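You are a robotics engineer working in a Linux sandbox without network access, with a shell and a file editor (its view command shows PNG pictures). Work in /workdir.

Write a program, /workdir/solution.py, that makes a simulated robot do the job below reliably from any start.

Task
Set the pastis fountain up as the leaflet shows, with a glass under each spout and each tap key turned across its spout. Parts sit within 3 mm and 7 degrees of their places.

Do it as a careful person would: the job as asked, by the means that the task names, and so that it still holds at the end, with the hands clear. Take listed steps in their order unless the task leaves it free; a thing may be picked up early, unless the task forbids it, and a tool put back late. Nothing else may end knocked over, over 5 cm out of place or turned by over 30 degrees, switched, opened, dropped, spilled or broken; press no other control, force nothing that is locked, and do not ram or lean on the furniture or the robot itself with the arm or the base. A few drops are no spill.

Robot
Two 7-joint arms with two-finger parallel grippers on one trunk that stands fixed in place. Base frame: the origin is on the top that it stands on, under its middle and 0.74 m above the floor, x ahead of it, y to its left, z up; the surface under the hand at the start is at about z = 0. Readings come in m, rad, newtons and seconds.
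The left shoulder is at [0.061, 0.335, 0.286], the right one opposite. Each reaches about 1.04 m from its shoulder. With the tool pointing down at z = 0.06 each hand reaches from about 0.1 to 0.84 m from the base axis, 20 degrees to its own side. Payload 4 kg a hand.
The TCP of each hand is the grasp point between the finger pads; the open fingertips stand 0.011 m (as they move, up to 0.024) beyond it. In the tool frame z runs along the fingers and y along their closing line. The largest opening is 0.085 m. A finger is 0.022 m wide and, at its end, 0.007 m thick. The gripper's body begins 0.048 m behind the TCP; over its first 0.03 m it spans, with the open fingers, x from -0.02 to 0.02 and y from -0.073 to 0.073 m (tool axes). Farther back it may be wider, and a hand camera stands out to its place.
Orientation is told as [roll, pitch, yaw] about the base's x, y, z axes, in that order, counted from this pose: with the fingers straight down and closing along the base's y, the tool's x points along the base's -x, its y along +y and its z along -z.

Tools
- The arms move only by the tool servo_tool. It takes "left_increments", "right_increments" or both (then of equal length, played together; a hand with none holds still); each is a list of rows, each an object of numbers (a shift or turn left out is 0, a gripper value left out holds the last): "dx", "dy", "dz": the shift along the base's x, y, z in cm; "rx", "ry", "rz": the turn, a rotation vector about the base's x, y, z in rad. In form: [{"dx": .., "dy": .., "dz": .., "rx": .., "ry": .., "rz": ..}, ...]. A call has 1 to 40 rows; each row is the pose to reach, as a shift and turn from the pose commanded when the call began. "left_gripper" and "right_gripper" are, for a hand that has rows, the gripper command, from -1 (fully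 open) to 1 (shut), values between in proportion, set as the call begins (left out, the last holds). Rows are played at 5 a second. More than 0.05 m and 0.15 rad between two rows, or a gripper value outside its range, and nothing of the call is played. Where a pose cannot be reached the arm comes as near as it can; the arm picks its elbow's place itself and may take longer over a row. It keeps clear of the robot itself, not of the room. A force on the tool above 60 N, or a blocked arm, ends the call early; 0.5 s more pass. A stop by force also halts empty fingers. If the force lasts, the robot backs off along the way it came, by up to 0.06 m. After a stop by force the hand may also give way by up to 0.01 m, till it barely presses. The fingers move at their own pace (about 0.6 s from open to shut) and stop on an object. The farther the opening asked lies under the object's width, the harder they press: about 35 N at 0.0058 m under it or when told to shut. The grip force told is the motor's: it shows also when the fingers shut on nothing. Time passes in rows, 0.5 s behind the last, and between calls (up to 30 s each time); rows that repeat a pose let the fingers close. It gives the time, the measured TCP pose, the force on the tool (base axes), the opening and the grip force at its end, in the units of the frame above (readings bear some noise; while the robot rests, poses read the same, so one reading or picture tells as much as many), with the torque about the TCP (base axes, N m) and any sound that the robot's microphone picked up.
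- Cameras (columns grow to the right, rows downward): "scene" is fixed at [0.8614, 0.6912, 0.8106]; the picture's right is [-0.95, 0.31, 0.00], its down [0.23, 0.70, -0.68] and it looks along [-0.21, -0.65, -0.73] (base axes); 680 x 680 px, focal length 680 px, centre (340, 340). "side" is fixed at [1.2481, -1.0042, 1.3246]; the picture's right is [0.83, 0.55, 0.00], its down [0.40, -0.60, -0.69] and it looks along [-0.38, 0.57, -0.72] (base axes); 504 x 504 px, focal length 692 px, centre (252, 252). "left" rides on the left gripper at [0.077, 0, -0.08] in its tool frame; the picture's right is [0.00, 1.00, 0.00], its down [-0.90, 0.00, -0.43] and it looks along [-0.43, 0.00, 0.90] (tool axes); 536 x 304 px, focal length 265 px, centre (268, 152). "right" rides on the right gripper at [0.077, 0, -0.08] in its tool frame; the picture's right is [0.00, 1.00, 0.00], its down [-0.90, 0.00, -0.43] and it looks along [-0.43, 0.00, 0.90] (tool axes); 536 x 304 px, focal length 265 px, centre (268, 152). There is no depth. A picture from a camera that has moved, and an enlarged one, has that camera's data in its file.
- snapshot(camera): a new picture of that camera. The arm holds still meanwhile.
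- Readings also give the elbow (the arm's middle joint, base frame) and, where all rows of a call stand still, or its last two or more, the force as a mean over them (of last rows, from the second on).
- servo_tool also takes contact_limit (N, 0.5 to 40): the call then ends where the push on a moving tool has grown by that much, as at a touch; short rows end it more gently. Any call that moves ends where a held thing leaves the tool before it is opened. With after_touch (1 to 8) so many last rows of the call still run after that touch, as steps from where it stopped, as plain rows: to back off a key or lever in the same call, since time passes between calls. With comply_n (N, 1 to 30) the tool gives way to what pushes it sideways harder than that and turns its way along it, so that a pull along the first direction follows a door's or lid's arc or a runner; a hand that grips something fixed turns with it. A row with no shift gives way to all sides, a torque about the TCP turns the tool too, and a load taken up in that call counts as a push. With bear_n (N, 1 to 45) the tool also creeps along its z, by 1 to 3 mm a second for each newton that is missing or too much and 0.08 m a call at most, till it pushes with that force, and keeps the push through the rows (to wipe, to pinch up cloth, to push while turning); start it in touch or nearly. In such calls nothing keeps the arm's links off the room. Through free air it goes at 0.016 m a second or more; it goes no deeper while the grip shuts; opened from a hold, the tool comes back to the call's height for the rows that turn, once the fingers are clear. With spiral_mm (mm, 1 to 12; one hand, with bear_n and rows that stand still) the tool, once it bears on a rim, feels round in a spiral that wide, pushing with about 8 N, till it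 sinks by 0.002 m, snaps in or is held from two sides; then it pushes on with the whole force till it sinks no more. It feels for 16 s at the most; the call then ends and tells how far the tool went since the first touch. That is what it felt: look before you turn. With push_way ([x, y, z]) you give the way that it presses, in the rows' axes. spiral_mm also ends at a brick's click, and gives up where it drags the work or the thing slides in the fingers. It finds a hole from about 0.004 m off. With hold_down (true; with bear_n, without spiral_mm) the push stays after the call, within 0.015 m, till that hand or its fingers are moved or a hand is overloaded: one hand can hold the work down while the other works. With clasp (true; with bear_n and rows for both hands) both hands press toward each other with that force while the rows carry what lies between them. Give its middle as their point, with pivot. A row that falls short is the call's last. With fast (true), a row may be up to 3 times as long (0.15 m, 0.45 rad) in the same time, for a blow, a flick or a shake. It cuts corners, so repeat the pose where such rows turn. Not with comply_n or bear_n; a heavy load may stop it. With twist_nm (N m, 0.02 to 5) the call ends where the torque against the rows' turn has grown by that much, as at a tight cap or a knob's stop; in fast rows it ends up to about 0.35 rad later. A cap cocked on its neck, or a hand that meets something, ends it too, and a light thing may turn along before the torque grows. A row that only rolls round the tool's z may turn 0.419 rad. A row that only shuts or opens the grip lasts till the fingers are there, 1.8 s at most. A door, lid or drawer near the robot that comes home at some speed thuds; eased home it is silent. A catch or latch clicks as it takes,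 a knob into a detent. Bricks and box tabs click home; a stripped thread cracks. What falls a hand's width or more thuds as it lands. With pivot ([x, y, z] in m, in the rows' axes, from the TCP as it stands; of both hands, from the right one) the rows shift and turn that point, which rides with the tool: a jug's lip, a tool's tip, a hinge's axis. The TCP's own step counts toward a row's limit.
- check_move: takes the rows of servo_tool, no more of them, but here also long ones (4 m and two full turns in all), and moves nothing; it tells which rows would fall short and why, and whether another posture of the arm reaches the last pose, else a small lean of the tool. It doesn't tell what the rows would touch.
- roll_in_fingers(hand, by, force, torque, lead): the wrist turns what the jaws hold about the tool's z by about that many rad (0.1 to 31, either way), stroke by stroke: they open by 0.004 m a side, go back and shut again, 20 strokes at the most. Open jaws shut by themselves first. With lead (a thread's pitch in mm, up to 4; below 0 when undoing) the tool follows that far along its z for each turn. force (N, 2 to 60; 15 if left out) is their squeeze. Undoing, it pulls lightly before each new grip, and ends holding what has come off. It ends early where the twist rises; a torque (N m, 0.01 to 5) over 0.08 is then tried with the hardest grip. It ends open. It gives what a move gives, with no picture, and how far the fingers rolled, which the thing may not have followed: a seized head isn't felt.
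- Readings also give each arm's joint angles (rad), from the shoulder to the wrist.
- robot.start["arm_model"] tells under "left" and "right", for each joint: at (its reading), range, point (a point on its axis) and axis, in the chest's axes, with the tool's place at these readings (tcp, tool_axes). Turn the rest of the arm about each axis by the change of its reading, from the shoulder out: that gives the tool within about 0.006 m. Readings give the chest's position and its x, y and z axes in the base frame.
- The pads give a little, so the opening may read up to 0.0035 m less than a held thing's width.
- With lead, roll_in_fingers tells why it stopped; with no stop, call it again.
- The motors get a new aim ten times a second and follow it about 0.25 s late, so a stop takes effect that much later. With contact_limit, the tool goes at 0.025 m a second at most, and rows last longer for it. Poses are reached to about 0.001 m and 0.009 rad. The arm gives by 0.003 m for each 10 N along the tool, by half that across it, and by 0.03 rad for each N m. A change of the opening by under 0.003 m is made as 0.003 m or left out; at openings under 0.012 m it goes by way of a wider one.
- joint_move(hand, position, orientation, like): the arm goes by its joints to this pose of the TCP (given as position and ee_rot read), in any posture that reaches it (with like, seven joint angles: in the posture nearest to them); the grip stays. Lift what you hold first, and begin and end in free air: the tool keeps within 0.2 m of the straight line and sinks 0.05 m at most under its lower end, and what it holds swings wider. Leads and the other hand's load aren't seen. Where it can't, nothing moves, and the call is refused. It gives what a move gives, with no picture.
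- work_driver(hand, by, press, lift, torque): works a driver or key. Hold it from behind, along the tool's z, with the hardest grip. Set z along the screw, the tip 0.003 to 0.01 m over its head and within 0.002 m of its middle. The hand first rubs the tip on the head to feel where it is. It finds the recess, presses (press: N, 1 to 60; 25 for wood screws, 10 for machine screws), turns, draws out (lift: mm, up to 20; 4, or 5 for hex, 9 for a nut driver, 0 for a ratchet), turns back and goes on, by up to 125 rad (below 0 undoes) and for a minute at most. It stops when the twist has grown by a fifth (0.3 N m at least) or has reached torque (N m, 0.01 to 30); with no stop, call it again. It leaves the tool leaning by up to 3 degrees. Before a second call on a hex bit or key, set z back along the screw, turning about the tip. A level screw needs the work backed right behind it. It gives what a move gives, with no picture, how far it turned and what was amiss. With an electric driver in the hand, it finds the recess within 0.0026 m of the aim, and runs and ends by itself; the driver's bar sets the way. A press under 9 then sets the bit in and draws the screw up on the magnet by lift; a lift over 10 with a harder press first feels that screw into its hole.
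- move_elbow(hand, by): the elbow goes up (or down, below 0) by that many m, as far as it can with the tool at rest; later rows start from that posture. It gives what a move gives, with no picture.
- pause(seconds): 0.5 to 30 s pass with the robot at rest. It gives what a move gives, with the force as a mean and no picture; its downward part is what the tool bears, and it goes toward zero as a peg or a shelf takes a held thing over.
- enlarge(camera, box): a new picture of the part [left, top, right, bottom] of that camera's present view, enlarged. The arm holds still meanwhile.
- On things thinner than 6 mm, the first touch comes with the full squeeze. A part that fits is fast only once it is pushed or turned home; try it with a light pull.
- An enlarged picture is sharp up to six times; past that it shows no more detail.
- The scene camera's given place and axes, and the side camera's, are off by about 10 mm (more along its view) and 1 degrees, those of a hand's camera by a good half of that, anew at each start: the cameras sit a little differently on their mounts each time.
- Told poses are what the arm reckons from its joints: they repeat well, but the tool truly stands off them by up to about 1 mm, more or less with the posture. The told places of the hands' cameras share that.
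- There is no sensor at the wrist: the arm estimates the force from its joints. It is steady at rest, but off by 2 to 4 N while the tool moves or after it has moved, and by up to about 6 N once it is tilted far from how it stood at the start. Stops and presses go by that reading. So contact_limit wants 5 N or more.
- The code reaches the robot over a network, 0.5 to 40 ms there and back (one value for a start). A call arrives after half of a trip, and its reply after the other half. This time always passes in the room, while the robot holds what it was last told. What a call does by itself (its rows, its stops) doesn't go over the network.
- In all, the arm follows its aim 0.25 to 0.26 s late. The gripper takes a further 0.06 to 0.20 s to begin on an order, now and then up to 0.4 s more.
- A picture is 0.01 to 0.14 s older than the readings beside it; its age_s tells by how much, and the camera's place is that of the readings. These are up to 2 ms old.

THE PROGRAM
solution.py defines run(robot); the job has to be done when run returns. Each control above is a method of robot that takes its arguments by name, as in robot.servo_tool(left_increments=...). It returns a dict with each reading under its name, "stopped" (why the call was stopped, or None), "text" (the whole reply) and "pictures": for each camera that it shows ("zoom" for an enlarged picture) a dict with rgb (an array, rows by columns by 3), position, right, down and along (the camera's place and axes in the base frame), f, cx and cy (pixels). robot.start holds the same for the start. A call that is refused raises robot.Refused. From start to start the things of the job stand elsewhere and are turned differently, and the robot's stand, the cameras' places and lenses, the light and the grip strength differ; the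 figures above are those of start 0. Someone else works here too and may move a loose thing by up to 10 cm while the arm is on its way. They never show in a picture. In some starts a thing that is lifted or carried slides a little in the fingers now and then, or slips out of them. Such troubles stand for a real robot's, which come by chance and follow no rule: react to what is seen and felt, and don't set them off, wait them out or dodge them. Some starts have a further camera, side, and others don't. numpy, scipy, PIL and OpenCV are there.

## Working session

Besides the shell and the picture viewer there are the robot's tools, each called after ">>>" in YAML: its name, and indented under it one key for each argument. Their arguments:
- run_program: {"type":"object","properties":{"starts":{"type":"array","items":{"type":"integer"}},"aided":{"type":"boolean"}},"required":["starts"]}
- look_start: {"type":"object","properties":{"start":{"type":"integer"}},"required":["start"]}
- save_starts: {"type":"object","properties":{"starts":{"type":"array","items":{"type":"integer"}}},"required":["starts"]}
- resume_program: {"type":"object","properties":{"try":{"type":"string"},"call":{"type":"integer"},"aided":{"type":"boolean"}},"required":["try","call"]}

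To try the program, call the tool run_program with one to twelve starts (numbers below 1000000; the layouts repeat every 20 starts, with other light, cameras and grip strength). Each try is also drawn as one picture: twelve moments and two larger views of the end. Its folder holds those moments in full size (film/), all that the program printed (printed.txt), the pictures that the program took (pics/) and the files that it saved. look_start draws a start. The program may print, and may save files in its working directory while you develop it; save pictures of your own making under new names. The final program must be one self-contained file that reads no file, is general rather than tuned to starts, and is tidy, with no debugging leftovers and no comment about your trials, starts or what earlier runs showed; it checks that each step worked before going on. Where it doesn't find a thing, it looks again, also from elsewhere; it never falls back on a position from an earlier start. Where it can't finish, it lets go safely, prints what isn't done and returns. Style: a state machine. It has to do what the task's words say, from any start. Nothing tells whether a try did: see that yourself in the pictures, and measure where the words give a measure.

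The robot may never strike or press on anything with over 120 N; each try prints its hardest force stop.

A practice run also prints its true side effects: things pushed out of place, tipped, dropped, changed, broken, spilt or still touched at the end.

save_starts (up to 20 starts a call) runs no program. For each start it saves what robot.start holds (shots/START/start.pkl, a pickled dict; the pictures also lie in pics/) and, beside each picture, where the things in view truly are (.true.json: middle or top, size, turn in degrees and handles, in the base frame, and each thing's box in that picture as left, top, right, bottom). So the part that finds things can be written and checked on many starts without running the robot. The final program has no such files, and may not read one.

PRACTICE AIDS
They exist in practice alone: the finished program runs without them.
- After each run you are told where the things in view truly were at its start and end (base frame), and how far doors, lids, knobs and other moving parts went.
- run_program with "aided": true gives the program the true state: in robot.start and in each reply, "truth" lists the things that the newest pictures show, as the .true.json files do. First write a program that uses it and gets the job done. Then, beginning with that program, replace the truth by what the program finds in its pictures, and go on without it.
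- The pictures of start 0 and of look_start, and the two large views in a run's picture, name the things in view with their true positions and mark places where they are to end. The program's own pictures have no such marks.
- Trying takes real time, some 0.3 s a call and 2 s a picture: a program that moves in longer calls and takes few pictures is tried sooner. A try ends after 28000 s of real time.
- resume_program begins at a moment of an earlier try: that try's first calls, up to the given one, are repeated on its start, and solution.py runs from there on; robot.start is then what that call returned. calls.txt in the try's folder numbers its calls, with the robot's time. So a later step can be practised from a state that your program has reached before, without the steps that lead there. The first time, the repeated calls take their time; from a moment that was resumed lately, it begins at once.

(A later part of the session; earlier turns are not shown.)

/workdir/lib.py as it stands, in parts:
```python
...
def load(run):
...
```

>>> run_program:
  starts: [100,101,102,103,104,105,106,107,108,109]

```text
start 100: the program ran to its end; ended at 639 s after 395 calls; force stops 0; side effects: none; picture: runs/036_start100/film.png
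truly, at the start (base frame, m): fountain foot middle [0.583, 0.046, 0.021], turned 81.0 degrees; fountain stem middle [0.698, -0.144, 0.063], turned 90.0 degrees; pastis glass middle [0.507, 0.435, 0.049], turned 86.0 degrees; pastis glass middle [0.698, -0.322, 0.049], turned 90.0 degrees; pastis glass middle [0.698, -0.232, 0.049], turned 90.0 degrees; pastis glass middle [0.596, 0.429, 0.049], turned 86.0 degrees; tap crown middle [0.555, -0.182, 0.035], turned 90.0 degrees; tap key middle [0.716, 0.425, 0.033], turned 86.0 degrees; tap key middle [0.615, -0.317, 0.033], turned 90.0 degrees; tap key middle [0.555, -0.317, 0.033], turned 90.0 degrees; tap key middle [0.682, 0.367, 0.033], turned 86.0 degrees; red seal middle [0.485, -0.307, 0.025], turned 90.0 degrees; glass globe middle [0.522, 0.299, 0.067], turned 86.0 degrees; ice strainer middle [0.631, 0.256, 0.033], turned 86.0 degrees; fountain lid middle [0.712, 0.294, 0.03], turned 86.0 degrees; fountain leaflet middle [0.302, -0.111, 0.133], turned 91.0 degrees
truly, at the end (base frame, m): fountain foot middle [0.583, 0.046, 0.021], turned 81.0 degrees; fountain stem middle [0.583, 0.046, 0.071], turned 82.0 degrees; pastis glass middle [0.647, 0.093, 0.053], turned 86.0 degrees; pastis glass middle [0.518, -0.002, 0.053], turned 93.0 degrees; pastis glass middle [0.63, -0.018, 0.053], turned 88.0 degrees; pastis glass middle [0.536, 0.111, 0.053], turned 111.0 degrees; tap crown middle [0.583, 0.046, 0.131], turned 82.0 degrees; tap key middle [0.547, 0.094, 0.135], turned 36.0 degrees; tap key middle [0.618, -0.002, 0.135], turned 37.0 degrees; tap key middle [0.534, 0.01, 0.135], turned 127.0 degrees; tap key middle [0.631, 0.082, 0.135], turned 127.0 degrees; red seal middle [0.583, 0.047, 0.136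], turned 90.0 degrees; glass globe middle [0.584, 0.046, 0.193], turned 86.0 degrees; ice strainer middle [0.583, 0.045, 0.241], turned 90.0 degrees; fountain lid middle [0.584, 0.045, 0.271], turned 86.0 degrees; dark fountain parts board middle [0.605, 0.338, 0.015], turned 86.0 degrees
approach: the glass is not where it was
carry: the strainer has left the fingers
The fountain is set up.

start 101: the program ran to its end; ended at 379 s after 288 calls; force stops 0; side effects: none; picture: runs/036_start101/film.png
truly, at the start (base frame, m): fountain foot middle [0.583, 0.038, 0.021], turned 92.0 degrees; fountain stem middle [0.697, -0.154, 0.063], turned 88.0 degrees; pastis glass middle [0.507, 0.422, 0.049], turned 84.0 degrees; pastis glass middle [0.691, -0.332, 0.049], turned 88.0 degrees; pastis glass middle [0.694, -0.242, 0.049], turned 88.0 degrees; pastis glass middle [0.597, 0.413, 0.049], turned 84.0 degrees; tap crown middle [0.553, -0.188, 0.035], turned 88.0 degrees; tap key middle [0.717, 0.405, 0.033], turned 84.0 degrees; tap key middle [0.608, -0.325, 0.033], turned 88.0 degrees; tap key middle [0.548, -0.322, 0.033], turned 88.0 degrees; tap key middle [0.681, 0.349, 0.033], turned 84.0 degrees; red seal middle [0.479, -0.31, 0.025], turned 88.0 degrees; glass globe middle [0.518, 0.285, 0.067], turned 84.0 degrees; ice strainer middle [0.626, 0.239, 0.033], turned 84.0 degrees; fountain lid middle [0.708, 0.274, 0.03], turned 84.0 degrees; pale fountain parts board middle [0.591, -0.239, 0.015], turned 88.0 degrees
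truly, at the end (base frame, m): fountain foot middle [0.583, 0.038, 0.021], turned 92.0 degrees; fountain stem middle [0.583, 0.039, 0.071], turned 92.0 degrees; pastis glass middle [0.526, 0.093, 0.053], turned 84.0 degrees; pastis glass middle [0.529, -0.02, 0.053], turned 88.0 degrees; pastis glass middle [0.641, -0.017, 0.053], turned 92.0 degrees; pastis glass middle [0.638, 0.096, 0.053], turned 107.0 degrees; tap crown middle [0.583, 0.038, 0.131], turned 92.0 degrees; tap key middle [0.717, 0.405, 0.033], turned 84.0 degrees; tap key middle [0.608, -0.325, 0.033], turned 88.0 degrees; tap key middle [0.548, -0.322, 0.033], turned 88.0 degrees; tap key middle [0.68, 0.349, 0.033], turned 84.0 degrees; red seal middle [0.479, -0.31, 0.025], turned 88.0 degrees; glass globe middle [0.596, 0.327, 0.067], turned 81.0 degrees; ice strainer middle [0.626, 0.239, 0.033], turned 84.0 degrees; fountain lid middle [0.708, 0.274, 0.03], turned 84.0 degrees; dark fountain parts board middle [0.602, 0.322, 0.015], turned 84.0 degrees
grasp: the fingers met something beside the tap key
grasp: the fingers met something beside the tap key
grasp: the fingers met something beside the tap key
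grasp: the fingers met something beside the tap key
grasp: the fingers met something beside the tap key
grasp: the fingers met something beside the tap key
grasp: the fingers met something beside the tap key
grasp: the fingers met something beside the tap key
grasp: the fingers met something beside the tap key
grasp: the fingers met something beside the tap key
grasp: the fingers met something beside the tap key
grasp: the fingers met something beside the tap key
grasp: the fingers met something beside the tap key
grasp: the fingers met something beside the tap key
grasp: the fingers met something beside the tap key
grasp: the fingers met something beside the tap key
Not done: tap key, tap key, tap key, tap key, seal, globe, strainer, lid

start 102: the program ran to its end; ended at 529 s after 362 calls; force stops 0; side effects: none; picture: runs/036_start102/film.png
truly, at the start (base frame, m): fountain foot middle [0.575, 0.05, 0.021], turned 90.0 degrees; fountain stem middle [0.693, -0.154, 0.063], turned 89.0 degrees; pastis glass middle [0.449, 0.428, 0.049], turned 87.0 degrees; pastis glass middle [0.691, -0.332, 0.049], turned 89.0 degrees; pastis glass middle [0.692, -0.242, 0.049], turned 89.0 degrees; pastis glass middle [0.539, 0.423, 0.049], turned 87.0 degrees; tap crown middle [0.55, -0.19, 0.035], turned 89.0 degrees; tap key middle [0.659, 0.422, 0.033], turned 87.0 degrees; tap key middle [0.608, -0.326, 0.033], turned 89.0 degrees; tap key middle [0.548, -0.325, 0.033], turned 89.0 degrees; tap key middle [0.626, 0.363, 0.033], turned 87.0 degrees; red seal middle [0.478, -0.314, 0.025], turned 89.0 degrees; glass globe middle [0.467, 0.292, 0.067], turned 87.0 degrees; ice strainer middle [0.577, 0.251, 0.033], turned 87.0 degrees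; fountain lid middle [0.657, 0.291, 0.03], turned 87.0 degrees; fountain leaflet middle [0.282, -0.124, 0.133], turned 94.0 degrees
truly, at the end (base frame, m): fountain foot middle [0.575, 0.05, 0.021], turned 90.0 degrees; fountain stem middle [0.575, 0.05, 0.071], turned 90.0 degrees; pastis glass middle [0.632, 0.106, 0.053], turned 87.0 degrees; pastis glass middle [0.518, -0.006, 0.053], turned 89.0 degrees; pastis glass middle [0.632, -0.006, 0.053], turned 90.0 degrees; pastis glass middle [0.519, 0.107, 0.053], turned 109.0 degrees; tap crown middle [0.574, 0.05, 0.131], turned 89.0 degrees; tap key middle [0.533, 0.093, 0.135], turned 45.0 degrees; tap key middle [0.617, 0.007, 0.135], turned 46.0 degrees; tap key middle [0.532, 0.008, 0.135], turned 135.0 degrees; tap key middle [0.617, 0.092, 0.135], turned 135.0 degrees; red seal middle [0.575, 0.05, 0.136], turned 89.0 degrees; glass globe middle [0.575, 0.05, 0.193], turned 87.0 degrees; ice strainer middle [0.575, 0.05, 0.241], turned 87.0 degrees; fountain lid middle [0.574, 0.05, 0.271], turned 87.0 degrees; dark fountain parts board middle [0.549, 0.333, 0.015], turned 87.0 degrees
The fountain is set up.

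start 103: the program ran to its end; ended at 527 s after 363 calls; force stops 0; side effects: none; picture: runs/036_start103/film.png
truly, at the start (base frame, m): fountain foot middle [0.577, 0.043, 0.021], turned 86.0 degrees; fountain stem middle [0.69, -0.145, 0.063], turned 90.0 degrees; pastis glass middle [0.444, 0.437, 0.049], turned 90.0 degrees; pastis glass middle [0.69, -0.323, 0.049], turned 90.0 degrees; pastis glass middle [0.69, -0.233, 0.049], turned 90.0 degrees; pastis glass middle [0.534, 0.436, 0.049], turned 90.0 degrees; tap crown middle [0.547, -0.183, 0.035], turned 90.0 degrees; tap key middle [0.654, 0.44, 0.033], turned 90.0 degrees; tap key middle [0.607, -0.318, 0.033], turned 90.0 degrees; tap key middle [0.547, -0.318, 0.033], turned 90.0 degrees; tap key middle [0.624, 0.381, 0.033], turned 90.0 degrees; red seal middle [0.477, -0.308, 0.025], turned 90.0 degrees; glass globe middle [0.469, 0.301, 0.067], turned 90.0 degrees; ice strainer middle [0.58, 0.266, 0.033], turned 90.0 degrees; fountain lid middle [0.659, 0.309, 0.03], turned 90.0 degrees; fountain leaflet middle [0.294, -0.144, 0.133], turned 98.0 degrees
truly, at the end (base frame, m): fountain foot middle [0.577, 0.043, 0.021], turned 86.0 degrees; fountain stem middle [0.577, 0.044, 0.071], turned 86.0 degrees; pastis glass middle [0.637, 0.095, 0.053], turned 90.0 degrees; pastis glass middle [0.516, -0.009, 0.053], turned 90.0 degrees; pastis glass middle [0.629, -0.017, 0.053], turned 90.0 degrees; pastis glass middle [0.524, 0.104, 0.053], turned 112.0 degrees; tap crown middle [0.577, 0.044, 0.131], turned 86.0 degrees; tap key middle [0.537, 0.089, 0.135], turned 41.0 degrees; tap key middle [0.616, -0.002, 0.135], turned 41.0 degrees; tap key middle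 [0.532, 0.005, 0.135], turned 130.0 degrees; tap key middle [0.623, 0.083, 0.135], turned 131.0 degrees; red seal middle [0.577, 0.043, 0.136], turned 90.0 degrees; glass globe middle [0.577, 0.043, 0.193], turned 90.0 degrees; ice strainer middle [0.577, 0.043, 0.241], turned 89.0 degrees; fountain lid middle [0.578, 0.043, 0.271], turned 90.0 degrees; dark fountain parts board middle [0.549, 0.346, 0.015], turned 90.0 degrees
The fountain is set up.

start 104: the program ran to its end; ended at 604 s after 386 calls; force stops 0; side effects: none; picture: runs/036_start104/film.png
truly, at the start (base frame, m): fountain foot middle [0.609, 0.053, 0.021], turned 92.0 degrees; fountain stem middle [0.687, -0.153, 0.063], turned 93.0 degrees; pastis glass middle [0.449, 0.415, 0.049], turned 96.0 degrees; pastis glass middle [0.697, -0.33, 0.049], turned 93.0 degrees; pastis glass middle [0.692, -0.241, 0.049], turned 93.0 degrees; pastis glass middle [0.539, 0.424, 0.049], turned 96.0 degrees; tap crown middle [0.546, -0.198, 0.035], turned 93.0 degrees; tap key middle [0.658, 0.442, 0.033], turned 96.0 degrees; tap key middle [0.613, -0.33, 0.033], turned 93.0 degrees; tap key middle [0.553, -0.333, 0.033], turned 93.0 degrees; tap key middle [0.634, 0.379, 0.033], turned 96.0 degrees; red seal middle [0.483, -0.327, 0.025], turned 93.0 degrees; glass globe middle [0.488, 0.283, 0.067], turned 96.0 degrees; ice strainer middle [0.604, 0.26, 0.033], turned 96.0 degrees; fountain lid middle [0.676, 0.312, 0.03], turned 96.0 degrees; fountain leaflet middle [0.299, -0.123, 0.133], turned 94.0 degrees
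truly, at the end (base frame, m): fountain foot middle [0.609, 0.053, 0.021], turned 92.0 degrees; fountain stem middle [0.609, 0.054, 0.071], turned 92.0 degrees; pastis glass middle [0.664, 0.111, 0.053], turned 96.0 degrees; pastis glass middle [0.554, -0.005, 0.053], turned 94.0 degrees; pastis glass middle [0.667, -0.001, 0.053], turned 93.0 degrees; pastis glass middle [0.551, 0.108, 0.053], turned 94.0 degrees; tap crown middle [0.608, 0.054, 0.131], turned 92.0 degrees; tap key middle [0.565, 0.095, 0.135], turned 47.0 degrees; tap key middle [0.568, 0.01, 0.135], turned 137.0 degrees; tap key middle [0.652, 0.013, 0.135], turned 48.0 degrees; tap key middle [0.649, 0.098, 0.135], turned 137.0 degrees; red seal middle [0.609, 0.053, 0.136], turned 93.0 degrees; glass globe middle [0.609, 0.053, 0.193], turned 96.0 degrees; ice strainer middle [0.61, 0.053, 0.241], turned 96.0 degrees; fountain lid middle [0.609, 0.053, 0.271], turned 96.0 degrees; dark fountain parts board middle [0.563, 0.336, 0.015], turned 96.0 degrees
approach: the glass is not where it was
The fountain is set up.

start 105: the program ran to its end; ended at 526 s after 363 calls; force stops 0; side effects: none; picture: runs/036_start105/film.png
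truly, at the start (base frame, m): fountain foot middle [0.572, 0.052, 0.021], turned 97.0 degrees; fountain stem middle [0.69, -0.145, 0.063], turned 89.0 degrees; pastis glass middle [0.479, 0.442, 0.049], turned 91.0 degrees; pastis glass middle [0.687, -0.323, 0.049], turned 89.0 degrees; pastis glass middle [0.689, -0.233, 0.049], turned 89.0 degrees; pastis glass middle [0.569, 0.442, 0.049], turned 91.0 degrees; tap crown middle [0.547, -0.181, 0.035], turned 89.0 degrees; tap key middle [0.689, 0.449, 0.033], turned 91.0 degrees; tap key middle [0.604, -0.317, 0.033], turned 89.0 degrees; tap key middle [0.544, -0.316, 0.033], turned 89.0 degrees; tap key middle [0.659, 0.388, 0.033], turned 91.0 degrees; red seal middle [0.475, -0.305, 0.025], turned 89.0 degrees; glass globe middle [0.505, 0.307, 0.067], turned 91.0 degrees; ice strainer middle [0.618, 0.273, 0.033], turned 91.0 degrees; fountain lid middle [0.695, 0.318, 0.03], turned 91.0 degrees; fountain leaflet middle [0.31, -0.11, 0.133], turned 94.0 degrees
truly, at the end (base frame, m): fountain foot middle [0.572, 0.052, 0.021], turned 97.0 degrees; fountain stem middle [0.572, 0.053, 0.071], turned 97.0 degrees; pastis glass middle [0.509, 0.102, 0.053], turned 90.0 degrees; pastis glass middle [0.523, -0.011, 0.053], turned 90.0 degrees; pastis glass middle [0.636, 0.003, 0.053], turned 89.0 degrees; pastis glass middle [0.621, 0.116, 0.053], turned 113.0 degrees; tap crown middle [0.572, 0.053, 0.131], turned 97.0 degrees; tap key middle [0.525, 0.089, 0.135], turned 52.0 degrees; tap key middle [0.618, 0.016, 0.135], turned 52.0 degrees; tap key middle [0.534, 0.005, 0.135], turned 142.0 degrees; tap key middle [0.609, 0.099, 0.135], turned 143.0 degrees; red seal middle [0.572, 0.053, 0.136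], turned 89.0 degrees; glass globe middle [0.572, 0.052, 0.193], turned 90.0 degrees; ice strainer middle [0.572, 0.053, 0.241], turned 91.0 degrees; fountain lid middle [0.572, 0.052, 0.271], turned 90.0 degrees; dark fountain parts board middle [0.585, 0.353, 0.015], turned 91.0 degrees
The fountain is set up.

start 106: the program ran to its end; ended at 527 s after 363 calls; force stops 0; side effects: none; picture: runs/036_start106/film.png
truly, at the start (base frame, m): fountain foot middle [0.554, 0.041, 0.021], turned 91.0 degrees; fountain stem middle [0.691, -0.137, 0.063], turned 91.0 degrees; pastis glass middle [0.472, 0.424, 0.049], turned 86.0 degrees; pastis glass middle [0.694, -0.315, 0.049], turned 91.0 degrees; pastis glass middle [0.692, -0.225, 0.049], turned 91.0 degrees; pastis glass middle [0.562, 0.418, 0.049], turned 86.0 degrees; tap crown middle [0.549, -0.177, 0.035], turned 91.0 degrees; tap key middle [0.682, 0.415, 0.033], turned 86.0 degrees; tap key middle [0.611, -0.311, 0.033], turned 91.0 degrees; tap key middle [0.551, -0.312, 0.033], turned 91.0 degrees; tap key middle [0.648, 0.357, 0.033], turned 86.0 degrees; red seal middle [0.48, -0.303, 0.025], turned 91.0 degrees; glass globe middle [0.488, 0.287, 0.067], turned 86.0 degrees; ice strainer middle [0.598, 0.245, 0.033], turned 86.0 degrees; fountain lid middle [0.678, 0.284, 0.03], turned 86.0 degrees; fountain leaflet middle [0.303, -0.16, 0.133], turned 92.0 degrees
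truly, at the end (base frame, m): fountain foot middle [0.554, 0.041, 0.021], turned 91.0 degrees; fountain stem middle [0.554, 0.041, 0.071], turned 91.0 degrees; pastis glass middle [0.497, 0.097, 0.053], turned 85.0 degrees; pastis glass middle [0.498, -0.017, 0.053], turned 91.0 degrees; pastis glass middle [0.611, -0.016, 0.053], turned 91.0 degrees; pastis glass middle [0.61, 0.098, 0.053], turned 109.0 degrees; tap crown middle [0.554, 0.041, 0.131], turned 90.0 degrees; tap key middle [0.512, 0.083, 0.135], turned 46.0 degrees; tap key middle [0.597, -0.002, 0.135], turned 46.0 degrees; tap key middle [0.512, -0.002, 0.135], turned 138.0 degrees; tap key middle [0.596, 0.083, 0.135], turned 135.0 degrees; red seal middle [0.554, 0.041, 0.136], turned 90.0 degrees; glass globe middle [0.554, 0.04, 0.193], turned 86.0 degrees; ice strainer middle [0.554, 0.04, 0.241], turned 86.0 degrees; fountain lid middle [0.554, 0.04, 0.271], turned 86.0 degrees; dark fountain parts board middle [0.571, 0.327, 0.015], turned 86.0 degrees
The fountain is set up.

start 107: the program ran to its end; ended at 532 s after 365 calls; force stops 0; side effects: none; picture: runs/036_start107/film.png
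truly, at the start (base frame, m): fountain foot middle [0.566, 0.044, 0.021], turned 84.0 degrees; fountain stem middle [0.689, -0.162, 0.063], turned 91.0 degrees; pastis glass middle [0.445, 0.433, 0.049], turned 84.0 degrees; pastis glass middle [0.691, -0.34, 0.049], turned 91.0 degrees; pastis glass middle [0.69, -0.25, 0.049], turned 91.0 degrees; pastis glass middle [0.534, 0.423, 0.049], turned 84.0 degrees; tap crown middle [0.546, -0.201, 0.035], turned 91.0 degrees; tap key middle [0.654, 0.415, 0.033], turned 84.0 degrees; tap key middle [0.608, -0.336, 0.033], turned 91.0 degrees; tap key middle [0.548, -0.336, 0.033], turned 91.0 degrees; tap key middle [0.618, 0.358, 0.033], turned 84.0 degrees; red seal middle [0.478, -0.327, 0.025], turned 91.0 degrees; glass globe middle [0.455, 0.296, 0.067], turned 84.0 degrees; ice strainer middle [0.562, 0.249, 0.033], turned 84.0 degrees; fountain lid middle [0.645, 0.284, 0.03], turned 84.0 degrees; fountain leaflet middle [0.278, -0.144, 0.133], turned 97.0 degrees
truly, at the end (base frame, m): fountain foot middle [0.566, 0.044, 0.021], turned 84.0 degrees; fountain stem middle [0.566, 0.043, 0.071], turned 84.0 degrees; pastis glass middle [0.628, 0.094, 0.053], turned 83.0 degrees; pastis glass middle [0.503, -0.006, 0.053], turned 91.0 degrees; pastis glass middle [0.616, -0.018, 0.053], turned 91.0 degrees; pastis glass middle [0.516, 0.106, 0.053], turned 107.0 degrees; tap crown middle [0.566, 0.044, 0.131], turned 84.0 degrees; tap key middle [0.528, 0.09, 0.135], turned 38.0 degrees; tap key middle [0.605, -0.002, 0.135], turned 39.0 degrees; tap key middle [0.52, 0.005, 0.135], turned 129.0 degrees; tap key middle [0.613, 0.081, 0.135], turned 129.0 degrees; red seal middle [0.565, 0.044, 0.136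], turned 91.0 degrees; glass globe middle [0.566, 0.044, 0.193], turned 84.0 degrees; ice strainer middle [0.566, 0.044, 0.241], turned 83.0 degrees; fountain lid middle [0.565, 0.044, 0.271], turned 83.0 degrees; dark fountain parts board middle [0.539, 0.332, 0.015], turned 84.0 degrees
The fountain is set up.

start 108: the program ran to its end; ended at 727 s after 429 calls; force stops 0; side effects: none; picture: runs/036_start108/film.png
truly, at the start (base frame, m): fountain foot middle [0.606, 0.047, 0.021], turned 80.0 degrees; fountain stem middle [0.697, -0.151, 0.063], turned 89.0 degrees; pastis glass middle [0.486, 0.438, 0.049], turned 91.0 degrees; pastis glass middle [0.694, -0.329, 0.049], turned 89.0 degrees; pastis glass middle [0.695, -0.239, 0.049], turned 89.0 degrees; pastis glass middle [0.576, 0.44, 0.049], turned 91.0 degrees; tap crown middle [0.553, -0.186, 0.035], turned 89.0 degrees; tap key middle [0.696, 0.448, 0.033], turned 91.0 degrees; tap key middle [0.611, -0.322, 0.033], turned 89.0 degrees; tap key middle [0.551, -0.321, 0.033], turned 89.0 degrees; tap key middle [0.667, 0.387, 0.033], turned 91.0 degrees; red seal middle [0.481, -0.31, 0.025], turned 89.0 degrees; glass globe middle [0.514, 0.303, 0.067], turned 91.0 degrees; ice strainer middle [0.627, 0.271, 0.033], turned 91.0 degrees; fountain lid middle [0.704, 0.317, 0.03], turned 91.0 degrees; pale fountain parts board middle [0.592, -0.237, 0.015], turned 89.0 degrees
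truly, at the end (base frame, m): fountain foot middle [0.606, 0.047, 0.021], turned 80.0 degrees; fountain stem middle [0.606, 0.047, 0.071], turned 80.0 degrees; pastis glass middle [0.672, 0.093, 0.053], turned 91.0 degrees; pastis glass middle [0.54, 0.002, 0.053], turned 100.0 degrees; pastis glass middle [0.651, -0.018, 0.053], turned 89.0 degrees; pastis glass middle [0.56, 0.113, 0.053], turned 113.0 degrees; tap crown middle [0.606, 0.048, 0.131], turned 80.0 degrees; tap key middle [0.572, 0.097, 0.135], turned 37.0 degrees; tap key middle [0.64, -0.001, 0.135], turned 35.0 degrees; tap key middle [0.557, 0.013, 0.135], turned 125.0 degrees; tap key middle [0.655, 0.082, 0.135], turned 125.0 degrees; red seal middle [0.605, 0.048, 0.136], turned 89.0 degrees; glass globe middle [0.606, 0.047, 0.193], turned 91.0 degrees; ice strainer middle [0.606, 0.046, 0.241], turned 91.0 degrees; fountain lid middle [0.606, 0.046, 0.271], turned 92.0 degrees; dark fountain parts board middle [0.593, 0.35, 0.015], turned 91.0 degrees
carry: the glass has left the fingers
grasp: the tap key has left the fingers
grasp: the tap key has left the fingers
The fountain is set up.

start 109: the program ran to its end; ended at 537 s after 371 calls; force stops 0; side effects: none; picture: runs/036_start109/film.png
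truly, at the start (base frame, m): fountain foot middle [0.568, 0.049, 0.021], turned 87.0 degrees; fountain stem middle [0.688, -0.133, 0.063], turned 95.0 degrees; pastis glass middle [0.502, 0.431, 0.049], turned 87.0 degrees; pastis glass middle [0.702, -0.31, 0.049], turned 95.0 degrees; pastis glass middle [0.695, -0.221, 0.049], turned 95.0 degrees; pastis glass middle [0.592, 0.427, 0.049], turned 87.0 degrees; tap crown middle [0.548, -0.183, 0.035], turned 95.0 degrees; tap key middle [0.712, 0.426, 0.033], turned 87.0 degrees; tap key middle [0.619, -0.312, 0.033], turned 95.0 degrees; tap key middle [0.559, -0.317, 0.033], turned 95.0 degrees; tap key middle [0.679, 0.367, 0.033], turned 87.0 degrees; red seal middle [0.489, -0.313, 0.025], turned 95.0 degrees; glass globe middle [0.52, 0.295, 0.067], turned 87.0 degrees; ice strainer middle [0.63, 0.255, 0.033], turned 87.0 degrees; fountain lid middle [0.71, 0.295, 0.03], turned 87.0 degrees; fountain leaflet middle [0.295, -0.163, 0.133], turned 96.0 degrees
truly, at the end (base frame, m): fountain foot middle [0.568, 0.049, 0.021], turned 87.0 degrees; fountain stem middle [0.568, 0.049, 0.071], turned 87.0 degrees; pastis glass middle [0.515, 0.108, 0.053], turned 110.0 degrees; pastis glass middle [0.509, -0.005, 0.053], turned 95.0 degrees; pastis glass middle [0.622, -0.011, 0.053], turned 96.0 degrees; pastis glass middle [0.628, 0.102, 0.053], turned 87.0 degrees; tap crown middle [0.568, 0.049, 0.131], turned 87.0 degrees; tap key middle [0.528, 0.093, 0.135], turned 41.0 degrees; tap key middle [0.609, 0.004, 0.135], turned 42.0 degrees; tap key middle [0.523, 0.009, 0.135], turned 132.0 degrees; tap key middle [0.613, 0.09, 0.135], turned 133.0 degrees; red seal middle [0.569, 0.049, 0.136],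 turned 95.0 degrees; glass globe middle [0.568, 0.049, 0.193], turned 87.0 degrees; ice strainer middle [0.568, 0.048, 0.241], turned 87.0 degrees; fountain lid middle [0.568, 0.049, 0.271], turned 87.0 degrees; dark fountain parts board middle [0.602, 0.336, 0.015], turned 87.0 degrees
The fountain is set up.
```

```bash
cd /workdir; cat > tmp/mv.py <<'E'
import pickle,numpy as np,glob,re
np.set_printoptions(precision=3,suppress=True,linewidth=200)
for f in sorted(glob.glob('runs/*/trace.pkl')):
    T=pickle.load(open(f,'rb')); prev={}; touched=set(); done=set()
    if not any(r.get('truth') for _,_,r in T): continue
    first={}
    for n,name,r in T:
        if 'left_width' in r: R=r
        tr=r.get('truth') or []
        for o in tr:
            if o['name'] not in ('fountain stem','tap crown','red seal','glass globe','ice strainer','fountain lid','fountain foot','pastis glass','tap key'): continue
            c=np.array(o['centre']); multi=o['name'] in ('pastis glass','tap key')
            seen=first.setdefault(o['name'],[])
            d=[np.linalg.norm(c-q['c']) for q in seen]
            near=min(np.linalg.norm((c-R[s+'_position'])[:2])+(R[s+'_width']>0.084)+max(0,R[s+'_position'][2]-c[2]-0.08) for s in ('left','right'))<0.02
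            if d and min(d)<0.006:
                q=seen[int(np.argmin(d))]; q['n']=n; q['t']|=near; continue
            if n<34 and (multi and len(seen)<4 or not seen): seen.append(dict(c=c,n=n,t=False)); continue
            if not seen: seen.append(dict(c=c,n=n,t=False)); continue
            cand=[q for q,e in zip(seen,d) if e<0.11 and not q['t'] and abs(q['c'][2]-c[2])<0.013 and q['n']<n]
            if cand and not near and (not multi or len(seen)==4) and c[2]<0.08:
                q=min(cand,key=lambda q:np.linalg.norm(c-q['c']))
                if np.linalg.norm(c-q['c'])>0.02 and abs(c[1]-0.045)>0.09:
                    s=min(('left','right'),key=lambda s:np.linalg.norm(q['c']-R[s+'_position']))
                    print(f[5:-10],o['name'][-6:],q['n'],n,q['c'],c-q['c'],'hand',np.array(R[s+'_position'])-q['c'],round(R[s+'_width'],3)); q['t']=True
E
python3 tmp/mv.py | grep -vE '^0(0[0-5]|1[4-689]|2[0-7])' | head -40
```

```text
009_start16  glass 66 67 [ 0.695 -0.252  0.049] [-0.022  0.061  0.   ] hand [0.    0.    0.096] 0.07
011_start22  glass 63 64 [ 0.692 -0.242  0.049] [-0.008  0.062  0.   ] hand [ 0.001 -0.001  0.095] 0.07
011_start8  glass 128 129 [0.486 0.438 0.049] [ 0.057 -0.016  0.   ] hand [-0.001  0.001  0.095] 0.07
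012_start26  glass 85 86 [0.562 0.418 0.049] [ 0.011 -0.074  0.   ] hand [-0.001  0.001  0.093] 0.07
012_start29  glass 127 128 [ 0.702 -0.311  0.049] [-0.01   0.059  0.   ] hand [-0.001  0.     0.09 ] 0.07
013_start30  glass 93 94 [0.541 0.428 0.049] [0.07  0.006 0.   ] hand [-0.002  0.     0.093] 0.07
028_start9  crown 69 70 [ 0.548 -0.183  0.035] [ 0.055 -0.024  0.   ] hand [0.    0.    0.068] 0.061
034_start52  glass 105 106 [ 0.696 -0.325  0.049] [-0.037  0.068  0.   ] hand [0.   0.   0.09] 0.07
```

View /workdir/runs/036_start101/film.png

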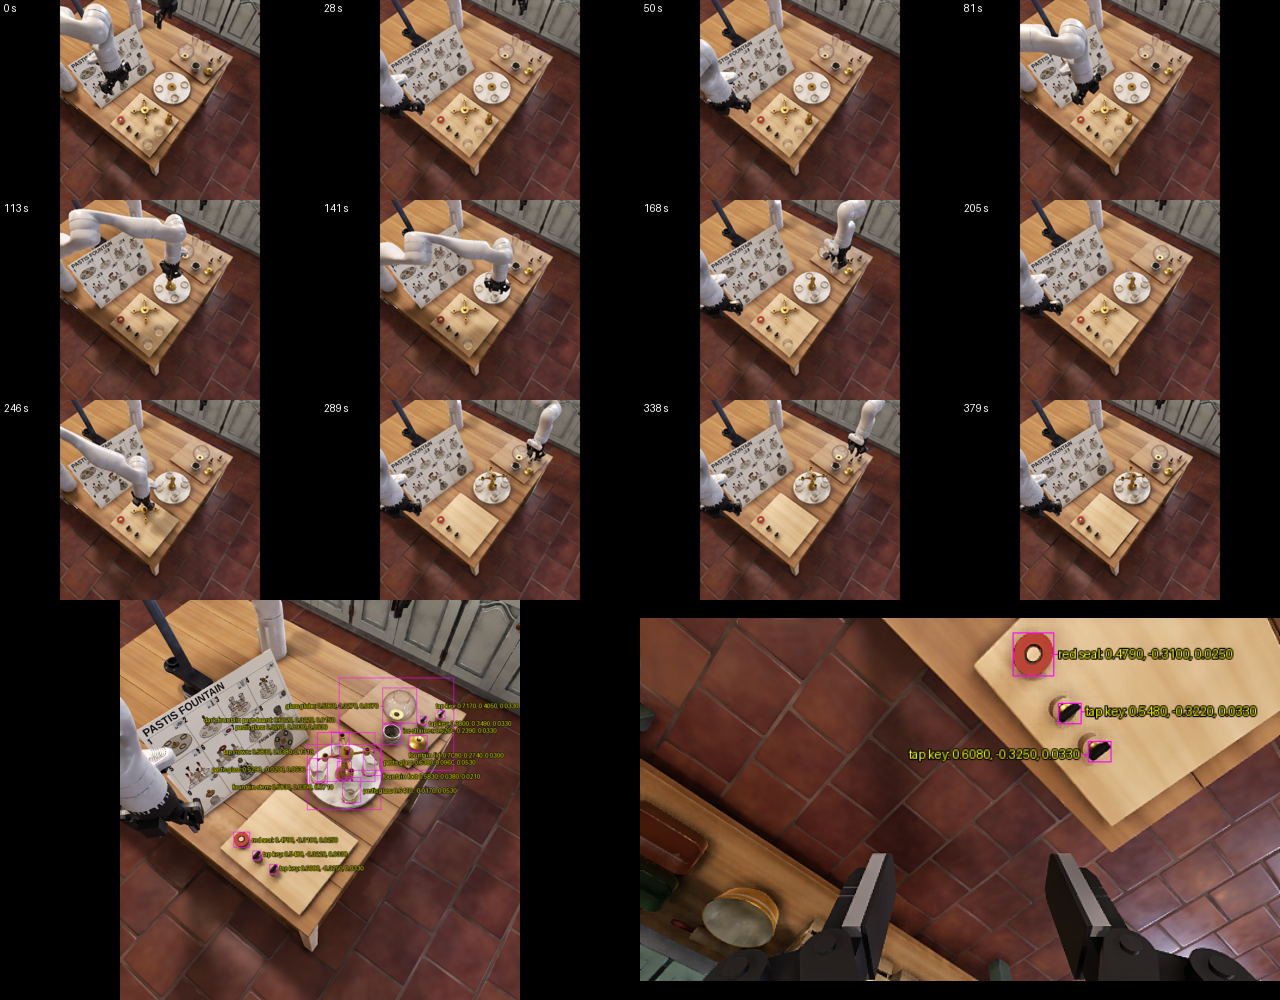

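```bash
cd /workdir; ls; wc -l src/*.py solution.py; cmp solution.py tmp/final_v3.py && echo same
```

```text
build.sh
devlib.py
dv.py
e1.py
e2.py
e3.py
ed.py
fin.py
lib.py
modelfit.py
mont.py
nt.sh
pics
rect.py
runs
shots
slides.py
solution.py
src
start0
tmp
truth_all.txt
    14 src/00_head.py
   243 src/10_geom.py
   227 src/20_parts.py
   308 src/30_vision.py
   214 src/40_hand.py
   570 src/50_job.py
    50 src/90_dev.py
    25 src/91_drop.py
  1563 solution.py
  3214 total
same
```

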